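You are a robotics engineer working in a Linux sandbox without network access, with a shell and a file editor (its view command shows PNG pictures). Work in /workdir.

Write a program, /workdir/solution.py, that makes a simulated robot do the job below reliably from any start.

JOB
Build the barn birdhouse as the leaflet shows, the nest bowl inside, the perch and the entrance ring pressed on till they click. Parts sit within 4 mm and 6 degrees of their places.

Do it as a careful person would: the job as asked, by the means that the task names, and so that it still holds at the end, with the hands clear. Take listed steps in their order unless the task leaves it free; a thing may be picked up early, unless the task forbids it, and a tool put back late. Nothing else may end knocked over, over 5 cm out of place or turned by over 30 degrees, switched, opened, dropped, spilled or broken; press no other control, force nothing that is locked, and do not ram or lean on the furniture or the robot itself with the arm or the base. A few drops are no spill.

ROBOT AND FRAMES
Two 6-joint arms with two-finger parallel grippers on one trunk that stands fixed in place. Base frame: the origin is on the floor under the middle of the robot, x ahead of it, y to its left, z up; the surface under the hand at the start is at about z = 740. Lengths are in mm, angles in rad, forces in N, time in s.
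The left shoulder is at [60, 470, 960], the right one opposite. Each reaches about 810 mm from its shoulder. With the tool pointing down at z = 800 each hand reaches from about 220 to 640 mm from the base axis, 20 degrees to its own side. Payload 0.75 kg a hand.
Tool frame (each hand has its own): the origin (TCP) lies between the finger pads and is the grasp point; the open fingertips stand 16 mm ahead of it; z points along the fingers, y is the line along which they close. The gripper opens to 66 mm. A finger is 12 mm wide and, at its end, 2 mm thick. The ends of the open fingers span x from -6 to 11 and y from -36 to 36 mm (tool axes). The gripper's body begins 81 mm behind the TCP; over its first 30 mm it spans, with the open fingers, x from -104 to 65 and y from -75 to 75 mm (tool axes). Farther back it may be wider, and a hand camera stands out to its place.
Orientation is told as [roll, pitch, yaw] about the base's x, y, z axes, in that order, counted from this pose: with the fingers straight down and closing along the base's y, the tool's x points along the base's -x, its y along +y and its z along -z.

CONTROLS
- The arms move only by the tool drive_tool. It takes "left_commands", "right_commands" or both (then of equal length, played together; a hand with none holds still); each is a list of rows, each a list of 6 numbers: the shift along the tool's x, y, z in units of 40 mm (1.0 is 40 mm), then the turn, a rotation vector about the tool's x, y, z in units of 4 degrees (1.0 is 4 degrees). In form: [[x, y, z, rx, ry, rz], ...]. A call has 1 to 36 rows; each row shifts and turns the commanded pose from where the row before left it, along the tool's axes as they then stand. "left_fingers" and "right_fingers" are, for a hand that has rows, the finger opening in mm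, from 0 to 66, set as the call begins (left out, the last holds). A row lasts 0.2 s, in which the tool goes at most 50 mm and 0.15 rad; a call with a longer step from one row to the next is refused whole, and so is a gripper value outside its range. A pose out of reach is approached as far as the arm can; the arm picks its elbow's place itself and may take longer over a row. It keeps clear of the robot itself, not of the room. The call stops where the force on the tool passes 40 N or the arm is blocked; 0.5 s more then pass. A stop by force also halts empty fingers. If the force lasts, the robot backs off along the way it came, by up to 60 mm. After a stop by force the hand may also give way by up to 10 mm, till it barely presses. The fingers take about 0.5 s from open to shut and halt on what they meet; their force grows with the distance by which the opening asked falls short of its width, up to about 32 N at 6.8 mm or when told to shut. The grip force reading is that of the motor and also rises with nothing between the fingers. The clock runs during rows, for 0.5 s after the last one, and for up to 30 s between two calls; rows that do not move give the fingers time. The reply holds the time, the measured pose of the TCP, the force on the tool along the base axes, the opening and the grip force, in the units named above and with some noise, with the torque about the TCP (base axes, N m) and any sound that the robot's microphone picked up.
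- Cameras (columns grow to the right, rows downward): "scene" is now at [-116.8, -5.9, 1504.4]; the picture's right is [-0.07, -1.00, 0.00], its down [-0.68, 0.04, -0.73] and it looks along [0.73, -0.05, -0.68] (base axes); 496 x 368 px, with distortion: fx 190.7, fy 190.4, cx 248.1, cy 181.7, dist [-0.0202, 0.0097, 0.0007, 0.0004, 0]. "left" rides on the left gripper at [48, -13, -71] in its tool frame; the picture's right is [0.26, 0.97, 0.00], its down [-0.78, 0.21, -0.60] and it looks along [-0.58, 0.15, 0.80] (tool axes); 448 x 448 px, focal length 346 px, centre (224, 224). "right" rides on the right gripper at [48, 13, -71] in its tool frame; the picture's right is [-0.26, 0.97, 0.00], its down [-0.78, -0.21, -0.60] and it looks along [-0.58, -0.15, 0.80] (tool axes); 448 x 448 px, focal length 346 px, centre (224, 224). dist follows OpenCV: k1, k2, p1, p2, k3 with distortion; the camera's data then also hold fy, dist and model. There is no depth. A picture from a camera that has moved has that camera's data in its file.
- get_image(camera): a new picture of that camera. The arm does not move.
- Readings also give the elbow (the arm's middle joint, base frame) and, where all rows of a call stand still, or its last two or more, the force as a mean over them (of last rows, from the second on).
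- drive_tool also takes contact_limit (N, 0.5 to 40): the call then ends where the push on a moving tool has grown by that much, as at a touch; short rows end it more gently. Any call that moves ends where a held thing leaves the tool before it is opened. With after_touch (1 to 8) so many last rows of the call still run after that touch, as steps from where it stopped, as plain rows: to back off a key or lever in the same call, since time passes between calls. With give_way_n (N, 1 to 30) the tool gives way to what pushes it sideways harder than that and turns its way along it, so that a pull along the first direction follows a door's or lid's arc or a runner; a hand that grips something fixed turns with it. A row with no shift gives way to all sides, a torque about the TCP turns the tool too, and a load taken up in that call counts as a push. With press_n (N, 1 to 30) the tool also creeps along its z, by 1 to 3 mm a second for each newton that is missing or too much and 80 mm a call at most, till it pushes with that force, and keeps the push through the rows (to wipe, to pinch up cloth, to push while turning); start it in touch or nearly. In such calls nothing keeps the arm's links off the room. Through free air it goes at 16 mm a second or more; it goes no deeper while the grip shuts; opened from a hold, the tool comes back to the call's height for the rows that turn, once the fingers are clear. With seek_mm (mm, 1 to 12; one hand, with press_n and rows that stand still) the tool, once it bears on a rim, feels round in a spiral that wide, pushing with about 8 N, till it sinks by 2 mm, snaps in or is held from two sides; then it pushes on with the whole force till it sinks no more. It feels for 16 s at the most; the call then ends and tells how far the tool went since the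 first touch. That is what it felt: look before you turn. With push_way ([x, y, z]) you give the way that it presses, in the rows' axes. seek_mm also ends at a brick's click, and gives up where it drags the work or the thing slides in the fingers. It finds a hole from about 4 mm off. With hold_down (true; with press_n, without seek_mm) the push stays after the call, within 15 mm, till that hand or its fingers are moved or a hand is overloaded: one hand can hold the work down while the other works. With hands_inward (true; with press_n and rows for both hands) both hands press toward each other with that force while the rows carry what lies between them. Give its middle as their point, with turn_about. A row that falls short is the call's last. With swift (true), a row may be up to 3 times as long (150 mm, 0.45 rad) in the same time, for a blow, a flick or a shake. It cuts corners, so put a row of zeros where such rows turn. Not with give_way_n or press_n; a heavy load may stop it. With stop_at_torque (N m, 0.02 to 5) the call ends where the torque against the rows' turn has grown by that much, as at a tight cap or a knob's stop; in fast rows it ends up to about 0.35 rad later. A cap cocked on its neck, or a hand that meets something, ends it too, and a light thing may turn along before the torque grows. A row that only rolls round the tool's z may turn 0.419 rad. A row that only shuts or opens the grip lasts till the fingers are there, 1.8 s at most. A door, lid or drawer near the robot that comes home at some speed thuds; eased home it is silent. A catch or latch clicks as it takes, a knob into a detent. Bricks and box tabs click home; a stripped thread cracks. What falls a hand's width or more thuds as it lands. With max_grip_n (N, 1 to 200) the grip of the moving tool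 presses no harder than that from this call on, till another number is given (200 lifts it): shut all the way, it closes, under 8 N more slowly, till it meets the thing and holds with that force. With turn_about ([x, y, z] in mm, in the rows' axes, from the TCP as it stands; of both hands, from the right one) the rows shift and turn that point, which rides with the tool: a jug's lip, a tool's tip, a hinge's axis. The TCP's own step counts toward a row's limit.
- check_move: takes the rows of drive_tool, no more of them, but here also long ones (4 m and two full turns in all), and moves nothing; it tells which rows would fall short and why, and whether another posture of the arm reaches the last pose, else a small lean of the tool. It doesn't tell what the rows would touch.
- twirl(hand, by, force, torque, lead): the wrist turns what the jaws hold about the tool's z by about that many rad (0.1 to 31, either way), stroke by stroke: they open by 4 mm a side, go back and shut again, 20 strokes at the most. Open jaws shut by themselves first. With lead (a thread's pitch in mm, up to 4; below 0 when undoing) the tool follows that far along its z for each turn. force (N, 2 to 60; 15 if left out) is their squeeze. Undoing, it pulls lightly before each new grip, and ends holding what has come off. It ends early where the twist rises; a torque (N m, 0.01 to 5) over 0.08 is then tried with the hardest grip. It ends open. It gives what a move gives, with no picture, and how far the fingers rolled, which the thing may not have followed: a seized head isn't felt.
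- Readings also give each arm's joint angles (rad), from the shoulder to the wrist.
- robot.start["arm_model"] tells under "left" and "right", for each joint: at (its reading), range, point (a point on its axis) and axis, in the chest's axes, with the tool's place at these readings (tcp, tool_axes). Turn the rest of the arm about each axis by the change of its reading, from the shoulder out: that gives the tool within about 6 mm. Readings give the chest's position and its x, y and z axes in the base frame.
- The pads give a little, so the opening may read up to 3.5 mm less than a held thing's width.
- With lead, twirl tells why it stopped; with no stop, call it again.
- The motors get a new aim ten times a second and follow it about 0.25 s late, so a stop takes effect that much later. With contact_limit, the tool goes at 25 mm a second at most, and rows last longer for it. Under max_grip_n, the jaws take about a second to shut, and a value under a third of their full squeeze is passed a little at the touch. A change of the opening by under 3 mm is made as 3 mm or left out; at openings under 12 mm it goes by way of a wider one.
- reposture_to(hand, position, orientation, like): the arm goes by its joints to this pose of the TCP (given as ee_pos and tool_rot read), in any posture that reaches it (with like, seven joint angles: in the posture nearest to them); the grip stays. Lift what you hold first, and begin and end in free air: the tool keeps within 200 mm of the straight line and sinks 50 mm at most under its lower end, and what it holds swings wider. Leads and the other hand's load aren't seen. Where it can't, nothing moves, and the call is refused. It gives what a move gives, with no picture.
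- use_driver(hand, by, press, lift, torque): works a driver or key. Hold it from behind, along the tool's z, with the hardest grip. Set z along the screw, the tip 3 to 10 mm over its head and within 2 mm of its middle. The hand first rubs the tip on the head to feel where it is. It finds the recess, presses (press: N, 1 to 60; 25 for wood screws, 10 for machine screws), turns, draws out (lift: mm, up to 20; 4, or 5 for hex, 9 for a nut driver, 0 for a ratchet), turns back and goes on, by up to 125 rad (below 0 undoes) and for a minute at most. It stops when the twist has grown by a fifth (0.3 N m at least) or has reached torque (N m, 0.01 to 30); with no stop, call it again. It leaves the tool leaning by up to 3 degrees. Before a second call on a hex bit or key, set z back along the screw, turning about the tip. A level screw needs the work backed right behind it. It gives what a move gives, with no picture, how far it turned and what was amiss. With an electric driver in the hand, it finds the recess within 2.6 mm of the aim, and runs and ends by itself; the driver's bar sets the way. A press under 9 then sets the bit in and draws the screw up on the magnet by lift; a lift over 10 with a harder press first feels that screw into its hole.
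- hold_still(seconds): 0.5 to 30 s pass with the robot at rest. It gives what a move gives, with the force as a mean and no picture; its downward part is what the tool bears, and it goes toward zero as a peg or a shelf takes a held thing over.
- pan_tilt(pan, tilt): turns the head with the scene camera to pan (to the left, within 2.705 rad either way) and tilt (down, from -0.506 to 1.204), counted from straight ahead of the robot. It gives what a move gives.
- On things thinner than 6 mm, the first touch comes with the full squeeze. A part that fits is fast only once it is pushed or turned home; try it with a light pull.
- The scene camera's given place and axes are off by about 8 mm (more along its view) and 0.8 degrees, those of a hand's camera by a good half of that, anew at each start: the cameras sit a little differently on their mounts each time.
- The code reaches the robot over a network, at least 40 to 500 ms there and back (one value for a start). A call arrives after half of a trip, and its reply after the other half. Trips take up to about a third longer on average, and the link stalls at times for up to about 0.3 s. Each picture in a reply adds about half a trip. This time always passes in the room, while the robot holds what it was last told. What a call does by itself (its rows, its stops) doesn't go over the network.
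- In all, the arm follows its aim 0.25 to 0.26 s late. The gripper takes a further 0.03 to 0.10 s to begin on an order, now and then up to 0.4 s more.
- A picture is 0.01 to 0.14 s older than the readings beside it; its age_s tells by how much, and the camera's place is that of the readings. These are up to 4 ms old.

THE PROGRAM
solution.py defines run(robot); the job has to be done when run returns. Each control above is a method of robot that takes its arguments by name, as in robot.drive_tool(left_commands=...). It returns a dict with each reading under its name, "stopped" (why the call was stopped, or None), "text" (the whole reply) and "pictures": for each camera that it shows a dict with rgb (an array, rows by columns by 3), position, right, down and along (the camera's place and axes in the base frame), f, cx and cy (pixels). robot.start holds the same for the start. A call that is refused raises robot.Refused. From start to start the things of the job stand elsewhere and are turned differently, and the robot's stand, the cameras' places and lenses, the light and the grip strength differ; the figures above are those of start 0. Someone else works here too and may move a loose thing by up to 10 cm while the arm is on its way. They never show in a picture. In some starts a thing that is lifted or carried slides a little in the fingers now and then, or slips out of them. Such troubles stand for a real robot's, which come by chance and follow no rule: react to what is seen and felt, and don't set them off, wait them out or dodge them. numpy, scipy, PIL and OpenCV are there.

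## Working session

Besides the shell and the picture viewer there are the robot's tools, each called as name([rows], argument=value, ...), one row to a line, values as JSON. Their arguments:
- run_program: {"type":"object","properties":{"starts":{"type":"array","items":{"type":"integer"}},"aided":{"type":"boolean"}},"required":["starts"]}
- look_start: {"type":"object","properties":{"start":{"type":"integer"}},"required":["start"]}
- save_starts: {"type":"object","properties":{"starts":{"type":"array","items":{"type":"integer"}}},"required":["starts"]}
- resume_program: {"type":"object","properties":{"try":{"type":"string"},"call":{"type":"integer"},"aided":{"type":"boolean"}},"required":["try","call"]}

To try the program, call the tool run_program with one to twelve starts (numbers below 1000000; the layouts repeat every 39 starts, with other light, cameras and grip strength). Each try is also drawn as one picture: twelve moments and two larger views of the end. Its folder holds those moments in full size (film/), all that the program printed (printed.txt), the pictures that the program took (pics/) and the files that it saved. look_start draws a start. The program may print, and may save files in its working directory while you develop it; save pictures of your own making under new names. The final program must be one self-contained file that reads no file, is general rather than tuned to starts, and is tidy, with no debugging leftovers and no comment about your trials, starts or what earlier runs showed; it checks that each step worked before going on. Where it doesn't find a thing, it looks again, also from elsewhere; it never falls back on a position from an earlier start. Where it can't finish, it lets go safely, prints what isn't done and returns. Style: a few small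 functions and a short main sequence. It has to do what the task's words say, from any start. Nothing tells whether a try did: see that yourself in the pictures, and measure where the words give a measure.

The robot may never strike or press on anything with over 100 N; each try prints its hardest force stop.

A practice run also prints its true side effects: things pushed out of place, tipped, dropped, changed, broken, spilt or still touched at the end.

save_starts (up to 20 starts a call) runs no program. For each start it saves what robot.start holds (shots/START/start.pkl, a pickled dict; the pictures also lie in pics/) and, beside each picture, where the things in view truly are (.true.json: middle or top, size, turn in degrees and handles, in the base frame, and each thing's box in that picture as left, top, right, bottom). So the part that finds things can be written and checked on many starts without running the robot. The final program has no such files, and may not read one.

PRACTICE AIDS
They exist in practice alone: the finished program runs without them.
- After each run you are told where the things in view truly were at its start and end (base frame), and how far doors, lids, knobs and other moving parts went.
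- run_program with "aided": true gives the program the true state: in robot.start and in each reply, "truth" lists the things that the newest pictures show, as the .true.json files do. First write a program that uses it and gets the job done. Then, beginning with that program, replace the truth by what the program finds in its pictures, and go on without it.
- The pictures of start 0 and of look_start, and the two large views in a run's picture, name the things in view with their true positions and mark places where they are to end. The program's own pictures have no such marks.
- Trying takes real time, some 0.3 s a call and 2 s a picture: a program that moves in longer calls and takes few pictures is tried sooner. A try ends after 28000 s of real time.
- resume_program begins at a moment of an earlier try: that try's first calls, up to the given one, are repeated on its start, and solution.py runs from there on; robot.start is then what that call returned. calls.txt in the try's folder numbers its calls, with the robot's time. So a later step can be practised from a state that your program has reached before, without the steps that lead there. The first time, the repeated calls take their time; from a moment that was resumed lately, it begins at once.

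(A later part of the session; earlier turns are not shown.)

```bash
cd /workdir && cat src/s3_vision.py
```

```text
# ---------------------------------------------------------------- pictures

# Mean and spread of a paint's log brightness, log(red / green) and log(blue / green) on a face that looks up.
PAINTS = {
    "any": ((4.7, .17, -.25), (.8, .4, .4)),
    "board": ((4.85, .21, -.28), (.27, .045, .05)),
    "table": ((5.15, .15, -.26), (.25, .045, .06)),
    "wood": ((5.12, .19, -.33), (.32, .06, .08)),
    "white": ((5.36, .05, -.1), (.32, .05, .06)),
    "red": ((4.75, 1.05, -.33), (.35, .28, .16)),
    "green": ((4.65, -.49, -.74), (.33, .16, .18)),
    "teal": ((4.75, -.7, .02), (.33, .28, .11)),
    "deep": ((4.05, -.95, .06), (.4, .5, .15)),
    "yellow": ((4.92, .31, -1.08), (.33, .14, .3)),
    "ochre": ((4.2, .35, -.9), (.45, .2, .4)),
    "brown": ((4.48, .32, -.4), (.3, .09, .12)),
    "lining": ((4.3, .21, -.19), (.33, .07, .09)),
    "navy": ((4.38, .02, .05), (.33, .08, .12)),
    "shade": ((4.42, -.05, -.41), (.4, .3, .14)),
    "black": ((4.15, .05, -.07), (.38, .06, .08)),
}
PAINT = {name: i for i, name in enumerate(PAINTS)}
MEAN, SPREAD = np.array(list(PAINTS.values()), np.float32).transpose(1, 0, 2)
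PLAIN = np.array([PAINT[paint] for paint in "any board table white green teal yellow navy lining".split()]
                 + [PAINT[paint] + .5 for paint in "wood red teal yellow brown black".split()])
SIDELONG = np.float32([-.6, .08, -.09])


def likeness(tint, paint):
    """How well colours suit a paint. The paint number's fraction grows as its face turns away from the light."""
    whole = np.asarray(paint).astype(int)
    expected = MEAN[whole] + SIDELONG * np.float32(2 * (paint - whole))[..., None]
    return np.exp(-.25 * (((tint - expected) / SPREAD[whole]) ** 2).sum(-1))


class Picture:
    """A camera's picture with its lens and the colour features."""

    def __init__(self, data, cast):
        self.rgb = data["rgb"]
        self.size = np.array(self.rgb.shape[1::-1])
        self.focal, self.centre = data["f"], np.array([data["cx"], data["cy"]]) - .5
        axes = np.c_[data["right"], data["down"], data["along"]]
        self.told = pose(Rotation.from_matrix(axes).as_matrix(), data["position"])
        self.light = ((self.rgb / 255) ** 2.2).astype(np.float32)
        red, green, blue = cv2.split(cv2.GaussianBlur(self.rgb.astype(np.float32), (0, 0), .7) + 8)
        self.tint = np.log(np.dstack([(red + green + blue) / 3, red / green, blue / green])) - np.float32(cast)

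    def classes(self):
        """The likeliest paint of each pixel."""
        odds = [likeness(self.tint, paint) ** 2 / SPREAD[int(paint)].prod() for paint in PLAIN]
        return PLAIN.astype(int)[np.argmax(odds, 0)]

    def project(self, points):
        return points[..., :2] / np.maximum(points[..., 2:], 3) * self.focal + self.centre

    def rays(self, pixels):
        flat = (np.asarray(pixels, float) - self.centre) / self.focal
        return np.concatenate([flat, np.ones_like(flat[..., :1])], -1)

    def inside(self, pixels, margin):
        return ((pixels > margin) & (pixels < self.size - 1 - margin)).all(-1)

    def render(self, items, onto=None):
        """Nearness (1 / depth) and paint of each pixel for shapes posed in the camera's frame."""
        near, paints = np.zeros((2, *self.size[::-1]), np.float32) if onto is None else np.array(onto)
        for shape, frame in items:
            for loops, paint in shape.faces:
                loops = [carry(frame, loop) for loop in loops]
                depths, pixels = loops[0][:, 2], [self.project(loop) for loop in loops]
                low = np.maximum(np.floor(pixels[0].min(0)), 0).astype(int)
                high = np.minimum(np.ceil(pixels[0].max(0)) + 1, self.size).astype(int)
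                if depths.max() < 5 or (high <= low).any():
                    continue
                moment = loops[0].T @ np.roll(loops[0], -1, 0)
                normal = (moment - moment.T)[[1, 2, 0], [2, 0, 1]]
                normal /= normal @ loops[0][0] + 1e-9
                dim = np.clip(1.001 + unit(normal) @ self.told[2, :3], 0, 1.3) / 2
                mask = np.zeros((high - low)[::-1], np.uint8)
                cv2.fillPoly(mask, [np.int32((loop - low) * 16) for loop in pixels], 1, shift=4)
                u, v = [(np.arange(low[k], high[k]) - self.centre[k]) * normal[k] / self.focal for k in (0, 1)]
                value = np.clip(u + v[:, None] + normal[2], 1 / depths.max(), 1 / max(depths.min(), 5))
                window = np.s_[low[1]:high[1], low[0]:high[0]]
                front = (mask > 0) & (value > near[window])
                near[window][front], paints[window][front] = value[front], PAINT[paint] + dim
        return near, paints


def sample(image, pixels, way=cv2.INTER_LINEAR):
    pixels = pixels.astype(np.float32)
    return cv2.remap(image, pixels[..., 0], pixels[..., 1], way, borderMode=cv2.BORDER_REPLICATE)


class Outline:
    """The visible edges of a posed shape, and how well the picture bears them out nearby."""

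    def __init__(self, picture, shape, frame, backdrop, most=360):
        near, paints = picture.render([(shape, frame)], backdrop)
        self.shown, self.paints = near > backdrop[0], paints
        points, along, facing = shape.edges.transpose(1, 0, 2)
        seen = carry(frame, points)
        pixels = picture.project(seen)
        tangent = picture.project(carry(frame, points + along * .1)) - pixels
        farthest = sample(cv2.erode(near, np.ones((3, 3))), pixels[None], cv2.INTER_NEAREST)[0]
        keep = (seen[:, 2] > 20) & picture.inside(pixels, 4) & (farthest * (seen[:, 2] - .7) < 1)
        keep &= np.abs((facing @ frame[:3, :3].T * unit(seen)).sum(1)) < .12
        keep &= norm(tangent, axis=1) * seen[:, 2] > .025 * picture.focal
        keep = np.flatnonzero(keep)
        keep = keep[::1 + len(keep) // most]
        self.picture, self.count = picture, len(keep)
        self.points, self.pixels, self.depth = points[keep], pixels[keep], seen[keep, 2]
        self.normal = unit(tangent[keep])[:, ::-1] * [-1, 1]
        if self.count:
            sides = self.pixels[:, None] + self.normal[:, None] * np.array([[-2.2], [2.2]])
            self.sides = sample(paints, sides, cv2.INTER_NEAREST)
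            self.unlike = np.abs(self.sides[:, 0] - self.sides[:, 1]) > .2
        across = (np.c_[self.normal, -(self.normal * picture.rays(self.pixels)[:, :2]).sum(1)]
                  * picture.focal / self.depth[:, None]) @ frame[:3, :3]
        self.slope = np.c_[across, np.cross(self.points, across)]

    def scan(self, reach):
        """Scores half-pixel steps across every edge sample."""
        self.steps = np.arange(-reach - 2.5, reach + 2.51, .5)
        line = self.pixels[:, None] + self.normal[:, None] * self.steps[:, None]
        aside = self.normal[:, None, ::-1] * [1, -1]
        light = sum(sample(self.picture.light, line + k * aside, cv2.INTER_CUBIC) for k in (-1, 0, 1)) / 3
        tint = sample(self.picture.tint, line)
        self.steps = self.steps[5:-5]
        self.rise = norm(light[:, 6:-4] - light[:, 4:-6], axis=2)
        contrast = self.rise / (norm(light[:, 5:-5], axis=2) + .03)
        left, right = self.sides[:, :1], self.sides[:, 1:]
        before, after = tint[:, :-10], tint[:, 10:]
        fits = (likeness(before, left) + .1) * (likeness(after, right) + .1)
        swapped = likeness(before, right) * likeness(after, left)
        self.score = np.tanh(contrast / .12) ** 2 * fits ** .5 * fits / (fits + swapped * self.unlike[:, None])
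        peak = np.zeros_like(self.rise, bool)
        peak[:, 1:-1] = (self.rise[:, 1:-1] >= self.rise[:, 2:]) & (self.rise[:, 1:-1] > self.rise[:, :-2])
        self.score *= peak

    def support(self, offsets, blur):
        """Mean score of each row of pixel offsets, forgiving errors of about blur pixels."""
        soft = self.score.copy()
        for k in range(1, min(int(5 * blur), len(self.steps) - 1) + 1):
            fade = np.exp(-.5 * (k / 2 / blur) ** 2)
            soft[:, k:] = np.maximum(soft[:, k:], self.score[:, :-k] * fade)
            soft[:, :-k] = np.maximum(soft[:, :-k], self.score[:, k:] * fade)
        index = np.clip(np.rint((offsets - self.steps[0]) * 2).astype(int), 0, len(self.steps) - 1)
        return soft[np.arange(self.count), index].mean(-1)

    def nearest(self, offsets, blur):
        """Offset and score of the best edge near the expected offset of every sample."""
        rows = np.arange(self.count)
        weighed = self.score * np.exp(-.5 * ((self.steps - offsets[:, None]) / blur) ** 2)
        best = np.clip(weighed.argmax(1), 1, len(self.steps) - 2)
        a, b, c = [self.rise[rows, best + k] for k in (-1, 0, 1)]
        fine = np.clip(.25 * (a - c) / np.minimum(a - 2 * b + c, -1e-9), -.25, .25)
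        return self.steps[best] + fine, self.score[rows, best]


def search(outline, mean, cover, rng):
    """The likeliest small motion of the shape, by sampling ever more narrowly."""
    centre, width, penalty = mean, cover * 1.3, inv(cover) * .6 / min(outline.count, 120)
    for _ in range(6):
        draws = rng.multivariate_normal(centre, width, 700, method="eigh")
        blur = np.sqrt(np.mean(((outline.slope @ width) * outline.slope).sum(1)))
        value = outline.support(draws @ outline.slope.T, np.clip(blur * .35, .7, 4))
        value -= (((draws - mean) @ penalty) * (draws - mean)).sum(1) * .25
        best = draws[np.argsort(-value)[:25]]
        centre, width = best[:12].mean(0), np.cov(best.T) * .9 + width * .08
        if blur < 1.5:
            break
    return centre


def polish(outline, twist, mean, cover):
    """Least squares on the nearest edges. Gives the motion and the picture's share of the equations."""
    error = np.hypot(.35, .17 * outline.picture.focal / outline.depth)
    for blur in (2, 1.5, 1, 1):
        found, score = outline.nearest(outline.slope @ twist, blur)
        miss = (found - outline.slope @ twist) / (error * blur * 1.2)
        weight = np.minimum(score * 2, 1) / (1 + miss ** 2) ** 2
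        scaled = outline.slope.T * weight / error ** 2 / max(1, weight.sum() / 40)
        matrix, vector = scaled @ outline.slope, scaled @ found
        twist = np.linalg.solve(matrix + inv(cover), vector + inv(cover) @ mean)
    telling = np.where(outline.unlike, 1, .2)
    return twist, matrix, vector, (score * np.exp(-.25 * miss ** 2)) @ telling / telling.sum()


class Fit:
    """A shape's pose in the camera's frame, refined on the picture from an uncertain guess."""

    def __init__(self, picture, shape, guess, cover, backdrop, seed=0):
        self.frame, self.quality, self.count, self.surprise, self.fill = guess, 0, 0, 0, 0
        rng, width = np.random.default_rng(seed), cover
        for turn in range(3):
            outline = Outline(picture, shape, self.frame, backdrop)
            self.count = outline.count
            if outline.count < 8:
                self.quality = 0
                return
            doubt = np.sqrt(((outline.slope @ width) * outline.slope).sum(1))
            outline.scan(int(np.clip(np.percentile(doubt, 90) * 3 + 3, 4, 40)))
            mean = to_twist(inv(self.frame) @ guess)
            twist = search(outline, np.zeros(6), width, rng) if doubt.mean() > .8 else np.zeros(6)
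            twist, self.matrix, vector, self.quality = polish(outline, twist, mean, cover)
            self.vector = vector - self.matrix @ twist
            self.frame = self.frame @ to_pose(twist)
            moved = np.abs(outline.slope @ twist).mean()
            width = inv(inv(cover) + self.matrix / (1 + moved ** 2 * 4))
            if moved < .7:
                break
        self.fill = likeness(picture.tint[outline.shown], outline.paints[outline.shown]).sum() / (outline.shown.sum() + 1)
        offset = to_twist(inv(guess) @ self.frame)
        self.surprise = np.sqrt(offset @ inv(cover) @ offset)
```

```bash
cd /workdir && cat src/s4_kinematics.py src/s5_world.py src/s6_arm.py
```

```text
# ---------------------------------------------------------------- the arms' kinematics

HANDS = ("left", "right")
OTHER = dict(zip(HANDS, HANDS[::-1]))
SHOULDER = {"left": np.array([60, 470, 959.9]), "right": np.array([60, -470, 959.9])}
UPPER, FORE, HAND = 305.94, 300, 199.7
DOWN = np.diag([-1., 1, -1])
# Joints: heading, upper arm from the vertical, elbow bend, forearm roll, wrist bend, tool roll.
LOWEST = np.array([-2, -1.2, .47, -2.95, .25, -2.95])
HIGHEST = np.array([2, 1.37, 2.5, 2.95, 2.1, 2.95])
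LEVERS = np.array([500, 500, 350, 150, 200, 60])
BODY = np.array([(-5, y, -108, 28) for y in (-52, -26, 0, 26, 52)] + [
    (-80, 0, -106, 30), (-45, 0, -118, 28), (52, -14, -80, 16), (52, 14, -80, 16), (32, 0, -105, 22),
    (0, 0, -150, 36), (0, 0, -200, 36)], float)


def swivel(axis, angles):
    cross = np.cross(np.eye(3), axis)
    angles = np.asarray(angles)[..., None, None]
    return np.eye(3) + np.sin(angles) * cross + (1 - np.cos(angles)) * (cross @ cross)


def chain(hand, joints):
    """Orientations of the six links, and the places of elbow and wrist."""
    links = list(itertools.accumulate(
        [swivel(axis, joints[..., k]) for k, axis in enumerate((Z, Y, Y, Z, Y, Z))], np.matmul))
    elbow = SHOULDER[hand] + links[1][..., 2] * UPPER
    return links, elbow, elbow + links[2][..., 2] * FORE


def forward(hand, joints):
    links, _, wrist = chain(hand, joints)
    tool = np.zeros(joints.shape[:-1] + (4, 4)) + EYE
    tool[..., :3, :3], tool[..., :3, 3] = links[5], wrist + links[5][..., 2] * HAND
    return tool


def backward(hand, tool):
    tool = np.asarray(tool)
    x, y, z = np.moveaxis(tool[..., :3, 3] - tool[..., :3, 2] * HAND - SHOULDER[hand], -1, 0)
    bend = np.arccos(np.clip((x * x + y * y + z * z - UPPER ** 2 - FORE ** 2) / (2 * UPPER * FORE), -1, 1))
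    heading = np.arctan2(y, x)
    lift = np.arctan2(np.hypot(x, y), z) - np.arctan2(FORE * np.sin(bend), UPPER + FORE * np.cos(bend))
    rest = swivel(Y, -lift - bend) @ swivel(Z, -heading) @ tool[..., :3, :3]
    return np.stack([heading, lift, bend, np.arctan2(rest[..., 1, 2], rest[..., 0, 2]),
                     np.arccos(np.clip(rest[..., 2, 2], -1, 1)),
                     np.arctan2(rest[..., 2, 1], -rest[..., 2, 0])], -1)


def screws(hand, joints):
    """Motion of the tool (at the base frame's origin) for a small turn of each joint."""
    links, elbow, wrist = chain(hand, joints)
    axes = np.array([link[:, k] for link, k in zip(links, (2, 1, 1, 2, 1, 2))])
    return np.c_[np.cross([SHOULDER[hand]] * 2 + [elbow] + [wrist] * 3, axes), axes].T


def leeway(joints):
    """How far the joints are from their limits; negative when out of reach."""
    return np.minimum(joints - LOWEST, HIGHEST - joints).min(-1)


def spheres(hand, joints, opening):
    """Centres and radii of spheres that cover an arm, for rows of joint angles."""
    fingers = np.vstack([finger_section(opening, side, z) for side in (-1, 1) for z in (16, 8, 0, -10, -22, -36, -52, -70)])
    links, elbow, wrist = chain(hand, joints)
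    local = np.vstack([fingers, BODY[:, :3]]) + [0, 0, HAND]
    arm = [wrist + (elbow - wrist) * share for share in (.17, .35, .55, .77, 1)]
    centres = np.concatenate([wrist[:, None] + local @ links[5].transpose(0, 2, 1), np.stack(arm, 1)], 1)
    return centres, np.r_[np.where(fingers[:, 2] > 12, -2.5, 0), BODY[:, 3] + 3, 36, 38, 38, 38, 45]

# ---------------------------------------------------------------- what is where

JOINT_DOUBT = np.array([.015, .008, .01, .035, .03, .035])
TRUNK = [(shift(-60, 0, 805), np.array([230, 600, 35]))] + [
    (shift(*SHOULDER[hand][:2], 920), np.array([75, 75, 90])) for hand in HANDS]


class World:
    """A Kalman filter over the joints' zero errors, the cameras' mounts and the poses of all things."""

    def __init__(self):
        names = [*HANDS, "left eye", "right eye", "scene eye", *SHAPES]
        self.slot = {name: slice(6 * i, 6 * i + 6) for i, name in enumerate(names)}
        self.state, self.cover = np.zeros(6 * len(names)), np.zeros((6 * len(names),) * 2)
        self.parent, self.base, self.read, self.opening = {}, {}, {}, {}
        for hand in HANDS:
            self.cover[self.slot[hand], self.slot[hand]] = np.diag(JOINT_DOUBT ** 2)

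    def put(self, name, parent, frame, cover):
        slot = self.slot[name]
        self.parent[name], self.base[name] = parent, frame
        self.state[slot] = self.cover[slot] = self.cover[:, slot] = 0
        self.cover[slot, slot] = cover

    def loosen(self, name, cover):
        self.cover[self.slot[name], self.slot[name]] += cover

    def forget(self, name):
        self.parent.pop(name, None)

    def known(self):
        return [name for name in SHAPES if name in self.parent]

    def joints(self, hand):
        return self.read[hand] + self.state[self.slot[hand]]

    def shape(self, name):
        return fingers_shape(self.opening[name]) if name in HANDS else SHAPES[name]

    def locate(self, name):
        """The pose in the base frame, and how it moves with the state."""
        slope = np.zeros((6, len(self.state)))
        if name is None:
            return EYE, slope
        if name in HANDS:
            slope[:, self.slot[name]] = screws(name, self.joints(name))
            return forward(name, self.joints(name)), slope
        frame, slope = self.locate(self.parent[name])
        frame = frame @ self.base[name] @ to_pose(self.state[self.slot[name]])
        slope[:, self.slot[name]] = adjoint(frame)
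        return frame, slope

    def pose(self, name, within=None):
        return inv(self.locate(within)[0]) @ self.locate(name)[0]

    def relate(self, name, within):
        (frame, slope), (outer, outer_slope) = self.locate(name), self.locate(within)
        return inv(outer) @ frame, adjoint(inv(frame)) @ (slope - outer_slope)

    def doubt(self, name, within):
        slope = self.relate(name, within)[1]
        return slope @ self.cover @ slope.T + spread(.12, .07)

    def fuse(self, name, eye, fit):
        start = self.state.copy()
        for _ in range(3):
            frame, slope = self.relate(name, eye)
            miss = to_twist(inv(frame) @ fit.frame) + slope @ (self.state - start)
            gain = self.cover @ slope.T @ inv(np.eye(6) + fit.matrix @ self.doubt(name, eye))
            self.state = start + gain @ (fit.matrix @ miss + fit.vector)
        self.cover -= gain @ fit.matrix @ slope @ self.cover
        self.cover = (self.cover + self.cover.T) / 2

    def obstacles(self, ignore=(), ground=True):
        """Inverse poses and half sizes of all boxes, with or without the board's top."""
        boxes = list(TRUNK)
        for name in self.known():
            if name not in ignore:
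                frame = self.pose(name)
                boxes += [(frame @ shift(box.mean(0)), (box[1] - box[0]) / 2)
                          for box in SHAPES[name].boxes[name == "board" and not ground:]]
        return inv(np.array([frame for frame, _ in boxes])), np.array([half for _, half in boxes])


def distances(points, obstacles, ground=True):
    """Distance of each point from the nearest box or the table; negative inside."""
    frames, halves = obstacles
    flat = points.reshape(-1, 3).astype(np.float32)
    out = flat[:, 2] - TABLE * ground
    for frame, half in zip(frames.astype(np.float32), halves.astype(np.float32)):
        beyond = np.abs(flat @ frame[:3, :3].T + frame[:3, 3]) - half
        outside = np.maximum(beyond, 0)
        inside = np.minimum(np.maximum(np.maximum(beyond[:, 0], beyond[:, 1]), beyond[:, 2]), 0)
        out = np.minimum(out, np.sqrt(np.einsum("ij,ij->i", outside, outside)) + inside)
    return out.reshape(points.shape[:-1])


class Room:
    """The free space for one arm, with the other arm and all things as they stand."""

    def __init__(self, world, hand, ignore=(), rival=None):
        self.hand, other = hand, OTHER[hand]
        self.obstacles = world.obstacles(ignore)
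        rival = world.joints(other)[None] if rival is None else np.atleast_2d(rival)
        centres, radii = spheres(other, rival, world.opening[other])
        keep = (radii > 0) | (np.arange(len(radii)) % 4 == 2)
        self.rival = centres[:, keep].reshape(-1, 3), np.tile(np.maximum(radii[keep], 9), len(rival))

    def free(self, points):
        centres, radii = self.rival
        squares = (points ** 2).sum(-1)[..., None] - 2 * points @ centres.T + (centres ** 2).sum(-1)
        return np.minimum(distances(points, self.obstacles), (np.sqrt(np.abs(squares)) - radii).min(-1))

    def clearance(self, joints, opening, load=None):
        """Least clearance of the arm, and of the points that it carries, for each row of joint angles."""
        joints = np.atleast_2d(joints)
        centres, radii = spheres(self.hand, joints, opening)
        if load is not None:
            tools = forward(self.hand, joints)
            centres = np.concatenate([centres, load @ tools[:, :3, :3].transpose(0, 2, 1) + tools[:, None, :3, 3]], 1)
            radii = np.r_[radii, np.zeros(len(load))]
        return (self.free(centres) - radii).min(1)

# ---------------------------------------------------------------- moving an arm

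PARK = {"left": np.array([-.25, -.45, 1.95, 0, 1.45, 0]), "right": np.array([.25, -.45, 1.95, 0, 1.45, 0])}
STIFFNESS = np.array([50, 85, 220, 12, 37, 10]) * 1000.
OPEN = 66


def read_pose(reply, hand):
    turn = Rotation.from_euler("xyz", reply[hand + "_tool_rot"]).as_matrix()
    return pose(turn @ DOWN, reply[hand + "_ee_pos"])


def rows_between(first, second, mm):
    """Joint rows from the first posture (left out) to the second, about mm apart."""
    count = 1 + int(np.abs((second - first) * LEVERS.clip(300)).max() / mm)
    return np.linspace(first, second, count + 1)[1:]


def route(room, start, goal, opening, load=None, margin=22):
    """Postures joined by straight joint moves that keep clear of everything."""
    ends = np.minimum(room.clearance([start, goal], opening, load) - 2, margin)

    def passable(first, second):
        rows = rows_between(first, second, 22)
        need = [end + .1 * norm((rows - joints) * LEVERS, axis=1) for end, joints in zip(ends, (start, goal))]
        need = np.minimum(np.minimum(*need), margin)
        return all((room.clearance(rows[k::3], opening, load) >= need[k::3]).all() for k in range(min(3, len(rows)))[::-1])

    def raised(joints):
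        tool = forward(room.hand, joints)
        ways = [Z * 60, Z * 140, Z * 50 - tool[:3, 2] * 50, Z * 110 - tool[:3, 2] * 90, -tool[:3, 2] * 70]
        return [*backward(room.hand, [shift(way) @ tool for way in ways]), joints - [0, .15, 0, 0, 0, 0],
                joints - [0, .4, -.15, 0, 0, 0]]

    rng = np.random.default_rng(0)
    vias = raised(start) + raised(goal) + [PARK[room.hand]]
    vias += [start + (goal - start) * rng.uniform(0, 1, 6) + rng.normal([0, -.3, .1, 0, 0, 0], .25) for _ in range(30)]
    vias = [via for via in vias if leeway(via) > 0 and room.clearance(via, opening, load)[0] > 8]
    nodes = np.array([start, goal] + vias)
    length = norm((nodes[:, None] - nodes) * LEVERS, axis=2) + 40
    queue, done = [(length[0, 1], 0, [0])], set()
    while queue:
        _, cost, way = heapq.heappop(queue)
        if way[-1] in done or len(way) > 1 and not passable(nodes[way[-2]], nodes[way[-1]]):
            continue
        if way[-1] == 1:
            return nodes[way]
        done.add(way[-1])
        for node in set(range(len(nodes))) - done:
            total = cost + length[way[-1], node]
            heapq.heappush(queue, (total + length[node, 1], total, way + [node]))
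    if margin > 8:
        return route(room, start, goal, opening, load, margin - 8)
    raise Trouble(f"the {room.hand} arm finds no free way")


class Arm:
    """Drives one arm in true joint angles, making up for the friction in its soft joints."""

    def __init__(self, robot, world, hand):
        self.robot, self.world, self.hand = robot, world, hand
        self.lags = np.array([[-3, -21, -9, -3, -4, -4], [3, 15, 5, 3, 4, 4]]) / 1000
        self.lag, self.sense = np.zeros(6), np.zeros(6, int)
        self.command, self.load = read_pose(robot.start, hand), None
        self.note(robot.start)
        self.aim = self.joints()

    def joints(self):
        return self.world.joints(self.hand)

    def tool(self):
        return forward(self.hand, self.joints())

    def note(self, reply):
        for hand in HANDS:
            self.world.read[hand] = backward(hand, read_pose(reply, hand))
            self.world.opening[hand] = reply[hand + "_gripper_width"]
        self.reply = reply

    def send(self, commands, fingers=None):
        """Plays rows of commanded joint angles."""
        zero = self.joints() - self.world.read[self.hand]
        poses = [self.command]
        for target in forward(self.hand, np.atleast_2d(commands) - zero):
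            mm, degrees = gap(poses[-1], target)
            count = 1 + int(max(mm / 48, degrees / 8.2))
            poses += [between(poses[-1], target, (k + 1) / count) for k in range(count)]
        rows = [to_twist(inv(a) @ b) * np.repeat([1 / 40, 45 / np.pi], 3) for a, b in zip(poses, poses[1:])]
        grip = {} if fingers is None else {self.hand + "_fingers": float(fingers)}
        self.heard, self.slack = "", True
        for first in range(0, len(rows), 36):
            chunk = np.array(rows[first:first + 36]).tolist()
            self.note(self.robot.drive_tool(**{self.hand + "_commands": chunk}, **grip))
            self.heard += str(self.reply.get("heard", ""))
            self.command = poses[first + len(chunk)]
            if self.reply["stopped"]:
                self.command, self.aim = read_pose(self.reply, self.hand), self.joints()
                self.lag, self.sense = np.zeros(6), np.zeros(6, int)
                raise Trouble(f"the {self.hand} arm was stopped")
            if "out of reach" in self.reply["text"]:
                self.command, self.aim = forward(self.hand, self.world.read[self.hand] + self.lag), self.joints()
                raise Trouble(f"the {self.hand} arm fell short")

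    def lead(self, joints):
        """The command that takes the joints on to these angles, across their dead bands."""
        change = joints - self.aim
        turned = (np.abs(change) * LEVERS > .12) & (np.sign(change) != self.sense)
        self.sense[turned] = np.sign(change)[turned]
        self.lag[turned] = np.where(self.sense > 0, self.lags[1], self.lags[0])[turned]
        self.aim = joints
        return joints + self.lag

    def follow(self, rows, fingers=None, free=True):
        self.aim = before = self.joints()
        commands = [self.lead(joints) for joints in rows]
        self.send(commands + commands[-1:] * (len(rows) > 2), fingers)
        if free:
            seen = commands[-1] - self.joints()
            sure = (self.joints() - before) * self.sense > .004
            for side, moved in enumerate((self.sense < 0, self.sense > 0)):
                self.lags[side] += np.clip(seen - self.lags[side], -.008, .008) * (sure & moved) * .4

    def settle(self, tool, point=(0, 0, 0), within=.8):
        """Corrects the pose till the point (in the tool's frame) is where it should be."""
        for _ in range(6):
            miss = to_twist(shift(-np.array(point)) @ inv(self.tool()) @ tool @ shift(point))
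            if norm(miss[:3]) < within and norm(miss[3:]) < .014 * within:
                return
            miss[3:] *= np.clip(norm(miss[3:]) / .016, .3, 1)
            joints = backward(self.hand, self.tool() @ about(point, to_pose(miss)))
            self.lag, self.aim = self.aim + self.lag - self.joints(), self.joints()
            self.send(self.lead(joints))

    def line(self, tool, mm):
        distance, degrees = gap(self.tool(), tool)
        count = 1 + int(max(distance, degrees * 3) / mm)
        rows = backward(self.hand, [between(self.tool(), tool, (k + 1) / count) for k in range(count)])
        if leeway(rows).min() < -.07 or np.abs(np.diff(np.r_[[self.joints()], rows], axis=0)).max() > .6:
            raise Trouble(f"the {self.hand} arm can't go straight there")
        return rows

    def glide(self, tool, mm=10, fingers=None, free=True):
        self.follow(self.line(tool, mm), fingers, free)

    def carried(self):
        return carry(self.world.pose(self.load, self.hand), HULLS[self.load]) if self.load else None

    def travel(self, goal, fingers=None):
        opening = max(self.world.opening[self.hand], fingers or 0)
        way = route(Room(self.world, self.hand, [self.load]), self.joints(), goal, opening, self.carried())
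        rows = np.vstack([rows_between(a, b, 28 if self.load else 38) for a, b in zip(way, way[1:])])
        ease = [rows[-2] * (1 - share) + rows[-1] * share for share in (.65, .9, 1)] if len(rows) > 1 else rows
        self.follow(np.vstack([rows[:-1], ease]), fingers)

    def park(self):
        if norm((self.joints() - PARK[self.hand]) * LEVERS) > 40:
            self.travel(PARK[self.hand])

    def grip(self, opening):
        self.send([backward(self.hand, self.command) + self.joints() - self.world.read[self.hand]] * 4, opening)
        return self.world.opening[self.hand]

    def strain(self, force, point, torque=np.zeros(3)):
        """The extra command with which a point (base frame) pushes with this force."""
        return screws(self.hand, self.joints()).T @ np.r_[force, np.cross(point, force) + torque] / STIFFNESS

    def press(self, tools, forces, point):
        """Goes through tool poses while the point (in the tool's frame) pushes with these forces."""
        self.aim = self.joints() if self.slack else self.aim
        self.send([self.lead(backward(self.hand, tool)) + self.strain(force, carry(tool, point))
                   for tool, force in zip(tools, forces)])
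        self.slack = False

    def relax(self):
        self.aim, self.lag, self.sense = self.joints(), self.lags.mean(0), np.zeros(6, int)
        self.send(self.aim + self.lag)


HULLS = {name: shape.hull() for name, shape in SHAPES.items() if name != "board"}
```

```bash
cd /workdir && cat src/s7_eyes.py src/s8_plan.py
```

```text
# ---------------------------------------------------------------- looking and finding

def rests(lift, step, span, lying=EYE):
    return [shift(0, 0, lift) @ spin(Z, yaw) @ lying for yaw in range(0, span, step)]


# For things that lie about: their paint, the area it shows (mm2) and the ways they may rest.
LOOSE = {
    "board": ("red", (5000, 90000), [EYE]),
    "floor": ("green", (2500, 45000), rests(26, 15, 360)),
    "bowl": ("brown", (500, 5000), rests(0, 1, 1)),
    "ring": ("white", (300, 2600), rests(6, 1, 1)),
    "perch": ("yellow", (130, 900), rests(6.5, 15, 360, spin(Y, 90))),
    "beam": ("white", (700, 7500), rests(4, 10, 180) + rests(7, 10, 360, spin(Y, 90))),
    "cupola": ("white", (300, 2600), rests(0, 15, 90)),
    "hat": ("teal", (400, 3000), rests(0, 15, 180)),
}
STOCK = stock_shape()
GOOD = .33


class Eyes:
    """Takes pictures and keeps the world up to date with them."""

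    def __init__(self, robot, world):
        self.robot, self.world = robot, world
        self.cast = {camera: np.zeros(3) for camera in (*HANDS, "scene")}
        self.mount = {}
        for hand in HANDS:
            self.mount[hand] = inv(read_pose(robot.start, hand)) @ Picture(robot.start["pictures"][hand], 0).told
            world.put(hand + " eye", hand, self.mount[hand], spread(4.5, .45))

    def take(self, camera):
        world = self.world
        self.picture = Picture(self.robot.get_image(camera=camera)["pictures"][camera], self.cast[camera])
        self.eye = camera + " eye"
        if camera in HANDS:
            world.read[camera] = backward(camera, self.picture.told @ inv(self.mount[camera]))
        else:
            world.put(self.eye, None, self.picture.told, spread(7, .8))
        bare = self.backdrop(None)[1].astype(int) == PAINT["board"]
        if bare.sum() > 8000:
            self.cast[camera] += (np.median(self.picture.tint[bare], 0) - MEAN[PAINT["board"]]) * [.15, .4, .4]

    def backdrop(self, without):
        """Rendering of everything known but one thing."""
        world, view = self.world, inv(self.world.pose(self.eye))
        names = [name for name in world.known() + list(HANDS) if name != without]
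        near, paints = self.picture.render([(world.shape(name), view @ world.pose(name)) for name in names])
        for hand in HANDS:
            centres, radii = spheres(hand, world.joints(hand)[None], 0)
            for centre, radius in zip(carry(view, centres[0]), radii * .9):
                if radius > 0 and centre[2] > radius * 1.5:
                    place = tuple(self.picture.project(centre).astype(int).tolist())
                    cv2.circle(near, place, int(radius * self.picture.focal / centre[2]), 1 / centre[2], -1)
        return near, paints

    def fit(self, name, backdrop, shape=None):
        return Fit(self.picture, shape or self.world.shape(name), self.world.pose(name, self.eye),
                   self.world.doubt(name, self.eye), backdrop)

    def measure(self, name):
        """Refines a thing's pose on the last picture. False where the picture doesn't bear it out."""
        if name not in self.world.parent and name not in HANDS:
            return False
        fit = self.last = self.fit(name, self.backdrop(name))
        good = fit.count >= 20 and fit.quality > GOOD and fit.fill > .3 and fit.surprise < 7
        if good:
            self.world.fuse(name, self.eye, fit)
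        return good

    def in_view(self, name):
        centre = carry(self.world.pose(name, self.eye), SHAPES[name].boxes[0].mean(0))
        return 30 < centre[2] < 480 and self.picture.inside(self.picture.project(centre), 0)

    def measure_all(self, names):
        return [name for name in names if name != "board" and self.in_view(name) and self.measure(name)]

    def ground(self, pixel, z):
        camera = self.world.pose(self.eye)
        ray = camera[:3, :3] @ self.picture.rays(pixel)
        return camera[:3, 3] + ray * (z - camera[2, 3]) / min(ray[2], -.05)

    def blobs(self, name, backdrop):
        """Patches of a thing's paint that nothing known accounts for."""
        paint, (least, most), _ = LOOSE[name]
        taken = cv2.dilate(np.uint8(backdrop[1] >= PAINT["wood"]), np.ones((5, 5))) > 0
        mask = np.uint8((self.picture.classes == PAINT[paint]) & ~taken)
        mask = cv2.morphologyEx(mask, cv2.MORPH_OPEN, np.ones((2, 2)))
        joined = cv2.dilate(mask, np.ones((13, 13) if name in ("board", "floor") else (3, 3)))
        count, labels = cv2.connectedComponents(joined)
        found = []
        for blob in [(labels == k) & (mask > 0) for k in range(1, count) if (labels == k).sum() > 25]:
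            place = self.ground(np.argwhere(blob).mean(0)[::-1], BOARD + 15)
            area = blob.sum() * (carry(inv(self.world.pose(self.eye)), place)[2] / self.picture.focal) ** 2
            if least < area < most and 190 < place[0] < 800 and -720 < place[1] < 560:
                found.append((area, place, blob))
        return sorted(found, key=lambda item: -item[0])[:5]

    def overlay(self, name, shape, frame, blob, backdrop):
        """Slides a resting shape under a blob. Gives how well the two agree, and the pose."""
        view, middle, agree = inv(self.world.pose(self.eye)), np.argwhere(blob).mean(0)[::-1], 0
        for _ in range(2):
            near, paints = self.picture.render([(shape, view @ frame)], backdrop)
            shown = (paints.astype(int) == PAINT[LOOSE[name][0]]) & (near > backdrop[0])
            shown &= (paints % 1 < .25) | (LOOSE[name][0] != "white")
            if not shown.any():
                return 0, frame
            centre = np.argwhere(shown).mean(0)[::-1]
            frame = shift(self.ground(middle, BOARD + 15) - self.ground(centre, BOARD + 15)) @ frame
            shown = np.roll(shown, np.rint(middle - centre).astype(int), (1, 0))
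            agree = (shown & blob).sum() / (shown | blob).sum()
        return agree, frame

    def rest(self, name, frame, mm, degrees):
        """Notes a thing as lying on the board, on the table, or tilted over the board's edge."""
        sink, tilt = .4, .3
        if "board" in self.world.parent and name not in ("board", "floor"):
            beyond = (np.abs(carry(inv(self.world.pose("board")) @ frame, HULLS[name])[:, :2]) - [170, 400]).max(1)
            drop = 6 if beyond.min() > 4 else 2 if beyond.max() > -4 else 0
            frame = shift(0, 0, BOARD - drop - carry(frame, HULLS[name])[:, 2].min()) @ frame
            sink, tilt = (2.5, 8) if drop == 2 else (.7, .7)
        turn = adjoint(pose(frame[:3, :3].T))
        self.world.put(name, None, frame, turn @ spread(np.array([mm, mm, sink]), np.array([tilt, tilt, degrees])) @ turn.T)

    def spot(self, name):
        """Searches the whole of the last picture for a loose thing."""
        world, shape = self.world, STOCK if name == "board" else SHAPES[name]
        world.forget(name)
        backdrop, trials = self.backdrop(name), []
        for _, place, blob in self.blobs(name, backdrop):
            starts = [shift(place[:2] - (name == "board") * np.array([80, 250]), BOARD) @ rest for rest in LOOSE[name][2]]
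            laid = sorted([self.overlay(name, shape, start, blob, backdrop) for start in starts], key=lambda item: -item[0])
            for agree, frame in laid[:6]:
                if agree > max(.3, laid[0][0] * .6):
                    self.rest(name, frame, 15 if name in ("board", "floor") else 6, 2 if name == "board" else 8)
                    fit = self.fit(name, backdrop, shape)
                    whole = self.picture.inside(self.picture.project(carry(fit.frame, shape.edges[:, 0])), 0).mean()
                    sure = min(1, fit.count / 40, whole / .8, fit.fill / .55)
                    trials.append((fit.quality * sure + agree * .15, fit, frame))
                    world.forget(name)
        score, fit, frame = max(trials, key=lambda trial: trial[0], default=(0, None, None))
        if score > .45:
            self.rest(name, frame, 25, 12)
            world.fuse(name, self.eye, fit)
        return score > .45

# ---------------------------------------------------------------- grasps, places and plans

PAD = np.array([3.8, 0, 10])
BACK_OFF = 45
LEANS = (-55, -45, -35, -20, 0, 10, 20, 30, 38, 45)


def holds(points, leans=LEANS, yaws=(0,), liked=20, base=EYE):
    """Tool poses in a part's frame that close along its y and lean about it, with a cost for each."""
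    return [(base @ spin(Z, yaw) @ pose(DOWN, point) @ spin(Y, lean) @ shift(-PAD), abs(lean - liked) / 15 + .7 * k)
            for yaw in yaws for k, point in enumerate(points) for lean in leans]


class Part:
    """How a part is held, and where and how it goes in. Place and mouth are in the floor's frame."""

    def __init__(self, width, grasps, alike, place, mouth, depth, half, socket=False, play=24):
        self.width, self.opening = width, min(width + play, OPEN)
        self.grasps, self.costs = map(np.array, zip(*grasps))
        self.alike = np.array([spin(Z, yaw) for yaw in range(0, 360, alike)])
        self.place, self.mouth, self.depth, self.half, self.socket = place, mouth, depth, np.array(half), socket


def wall_part(x):
    grasps = holds([(5, 0, 86), (25, 0, 86)], range(10, 71, 10), liked=40)
    return Part(8, grasps, 180, shift(x, 0, 0) @ spin(Z, 90), shift(x, 0, 0), TAB, (4, 28))


def gable_part(y, alike):
    grasps = holds([(29, 0, 104), (42, 0, 96)], range(10, 81, 10), range(0, alike, 180), 45)
    return Part(8, grasps, alike, shift(0, y, 0), shift(0, y, 0), TAB, (36, 4), play=30)


def panel_part(side):
    def on_slope(along, out):
        x, z = EAVE + along * UPHILL + out * OUTWARD
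        return shift(side * x, 0, z) @ spin(Y, side * SLOPE)
    grasps = holds([(69, 0, 14), (69, 0, 0)], range(30, 91, 10), liked=55)
    place = on_slope(20.65, 4) @ spin(Y, -side * 90) @ spin(Z, 90)
    return Part(8, grasps, 180, place, on_slope(24.85, 11), 11, (8, 58), True)


def on_front(out, z):
    return shift(0, -58 - out, z) @ UPRIGHT


def on_ridge(z, yaw=0):
    return shift(0, 0, NOTCH + z) @ spin(Z, yaw)


CROSSWISE = spin(Z, 90)
PARTS = {
    "floor": Part(29, holds([(0, -33.3, -2.5), (0, 33.3, -2.5)], yaws=range(0, 360, 90), liked=10), 360, EYE, EYE, 0, (0, 0), play=7),
    "bowl": Part(50, holds([(0, 0, 24)]), 10, shift(0, 0, -13), EYE, 13, (21, 21)),
    "far wall": wall_part(54), "near wall": wall_part(-54),
    "flower gable": gable_part(54, 180), "front gable": gable_part(-54, 360),
    "perch": Part(13, holds([(8, 0, 2.5), (-8, 0, 2.5)], LEANS[1:-1], (0, 180), 30, spin(Y, -90)), 15,
                  on_front(18, PEG), on_front(8.8, PEG), 8.8, (3, 3), True),
    "ring": Part(48, holds([(0, 0, 2.5)], liked=0), 15, on_front(6, HOLE), on_front(6, HOLE), 6, (17, 17), True),
    "beam": Part(14, holds([(x, 0, 15) for x in (0, 25, -25, 50, -50)], base=CROSSWISE), 180,
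                 on_ridge(0), on_ridge(11), 11, (7, 58)),
    "first panel": panel_part(1), "second panel": panel_part(-1),
    "cupola": Part(28, holds([(0, 0, 17)]), 90, on_ridge(24), on_ridge(35), 11, (5, 5), True),
    "hat": Part(26, holds([(0, 0, 16.5)], yaws=(0, 90)), 180, on_ridge(52), on_ridge(59), 7, (5, 5), True),
    "vane": Part(49, holds([(0, 1, 31)], base=CROSSWISE) + holds([(0, -1, 31)], base=inv(CROSSWISE)), 360,
                 on_ridge(75.5, 180), on_ridge(75.5), 12.7, (6, 3)),
}


def ease(world, name, frame, way=Z * 30, rock=EYE, rough=False):
    """How much room (mm) there is to hold a part at a pose, by hand, like pose and grasp; negative if none."""
    part, values = PARTS[name], []
    tools = (frame @ part.alike)[:, None] @ part.grasps @ rock
    for hand in HANDS:
        joints = backward(hand, np.stack([tools, tools @ shift(0, 0, -BACK_OFF), shift(way) @ tools], 2))
        value = np.minimum(leeway(joints).min(2) * 80, 12)
        if not rough and (value > 0).any():
            clear = Room(world, hand, [name], PARK[OTHER[hand]]).clearance(joints[value > 0].reshape(-1, 6), part.opening)
            value[value > 0] = np.minimum(value[value > 0], clear.reshape(-1, 3).min(1) * 3)
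        values.append(value)
    return np.array(values)


def ease_at_place(world, name, site):
    part = PARTS[name]
    return ease(world, name, site @ part.place, (site @ part.mouth)[:3, 2] * (part.depth + 15))


def ease_of_picking(world, name, source):
    """The ease with the tool square to the part or rocked a little, and those rocks."""
    angles = np.array((0,) if name == "floor" else (0, -5, 5, -9, 9))
    rocks = np.array([about(PAD, spin(X, angle)) for angle in angles])
    values = np.array([ease(world, name, source, rock=rock) for rock in rocks])
    return values * np.where(values > 0, 1 - np.abs(angles)[:, None, None, None] / 20, 1), rocks


class Move:
    """The easiest hand and grasp for carrying a part, from the ease at both ends."""

    def __init__(self, name, picking, placing):
        part, (picks, rocks) = PARTS[name], picking
        value = np.minimum(picks.max((0, 2)), placing.max(1))
        side, grasp = np.unravel_index((value - part.costs + 20 * (value > 0)).argmax(), value.shape)
        rock, like = np.unravel_index(picks[:, side, :, grasp].argmax(), (len(rocks), len(part.alike)))
        self.ease, self.hand, self.grasp = value[side, grasp], HANDS[side], part.alike[like] @ part.grasps[grasp]
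        self.pick = self.grasp @ rocks[rock]
        self.turn = part.alike[placing[side, :, grasp].argmax()] @ inv(part.alike[like])


def mounting(world, name, source, site):
    return Move(name, ease_of_picking(world, name, source), ease_at_place(world, name, site))


def foreseen(world, name, site):
    """The world as it will be when a part's turn comes."""
    future = copy.deepcopy(world)
    for earlier in itertools.takewhile(lambda other: other != name, PARTS):
        future.put(earlier, None, site @ PARTS[earlier].place, 0)
    return future


def crowded(world, name, stands, margin):
    """Whether anything is within the margin round a part that rests on the board at each of these stands."""
    flat = carry(LOOSE[name][2][0], HULLS[name])
    spans = zip(flat.min(0)[:2] - margin + 8, flat.max(0)[:2] + margin - 8)
    grid = level(list(itertools.product(*[np.linspace(a, b, 2 + int((b - a) / 16)) for a, b in spans])), 9)
    points = grid @ stands[:, :3, :3].transpose(0, 2, 1) + stands[:, None, :3, 3]
    return distances(points, world.obstacles([name], ground=False), ground=False).min(1) < 8


def resting_places(world, name, site):
    """Free poses on the board for a loose part."""
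    board, rest = world.pose("board"), LOOSE[name][2][0]
    spots = np.array([shift(x, y, 0) for x in range(-140, 141, 20) for y in range(-375, 376, 25)])
    yaws = np.array([spin(Z, yaw) for yaw in range(0, 1 if name in ("bowl", "ring") else 360, 30)])
    stands = (spots[:, None] @ yaws).reshape(-1, 4, 4)
    corners = level(carry(rest, SHAPES[name].boxes[0])[:, :2], 0)
    corners = np.array(list(itertools.product(*corners.T))) @ stands[:, :3, :3].transpose(0, 2, 1) + stands[:, None, :3, 3]
    stands = board @ stands[(np.abs(corners[..., :2]) < [190 if name == "floor" else 166, 396]).all((1, 2))]
    stands = stands[~crowded(world, name, stands, 10 if name == "floor" else 16)]
    return (stands if name == "floor" else stands[~crowded(foreseen(world, name, site), name, stands, 16)]) @ rest


def relay(world, name, site):
    """A move to a resting place from which a part gets to its place more easily. Gives the move and the pose."""
    source, future = world.pose(name), foreseen(world, name, site)
    picking, goal = ease_of_picking(world, name, source), ease_at_place(future, name, site)
    ranked, near = [], site if name == "floor" else source
    for frame in sorted(resting_places(world, name, site), key=lambda frame: np.dot(gap(frame, near), (1, .5)))[:900]:
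        there = ease(world, name, frame, rough=True).max(1)
        first, second = np.minimum(picking[0].max((0, 2)), there).max(), np.minimum(there, goal.max(1)).max()
        if first > 1:
            ranked.append((-min(first, second, 8), len(ranked), frame))
    options = []
    for _, rank, frame in sorted(ranked)[:60]:
        move = Move(name, picking, ease(world, name, frame))
        if move.ease > 1:
            onward = Move(name, (ease(future, name, frame)[None], [EYE]), goal).ease
            options.append((min(move.ease, onward), -rank, move, frame @ move.turn))
            if options[-1][0] > 6:
                break
    if not options:
        raise Trouble(f"the {name} is out of reach")
    return max(options)[2:]


VIEWS = np.array([spin(Z, azimuth) @ spin(Y, 90 + elevation) @ spin(Z, roll) for azimuth in range(0, 360, 15)
                  for elevation in (12, 25, 38, 50, 62, 75) for roll in range(0, 360, 30)])


def vantages(world, hand, point, distance, wish, unlike=(), ignore=()):
    """Postures with a free view of a point, best first: along the wished direction, and unlike earlier ones."""
    reaches = [shift(point) @ VIEWS @ shift(0, 0, -distance * scale) for scale in (1, 1.3)]
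    cameras = np.vstack(reaches) @ spin(X, -11)
    joints = backward(hand, cameras @ inv(world.pose(hand + " eye", hand)))
    cost = norm(unit(point - cameras[:, :3, 3]) - unit(wish), axis=1) * norm(wish) * 1500
    cost += norm((joints - world.joints(hand)) * LEVERS, axis=1) * .4 + np.repeat([0, 250], len(VIEWS))
    if len(unlike):
        cost -= norm((joints[:, None] - unlike) * [1.5, 1.5, 1.5, 1, 1.5, .6], axis=2).min(1) * 500
    room, sight = Room(world, hand), Room(world, hand, ignore)
    for k in sorted(np.flatnonzero(leeway(joints) > .06), key=cost.__getitem__):
        ray = point + np.outer(np.linspace(25, distance * .8, 20), unit(cameras[k, :3, 3] - point))
        if sight.free(ray).min() > 4 and room.clearance(joints[k], OPEN)[0] > 28:
            yield joints[k]
```

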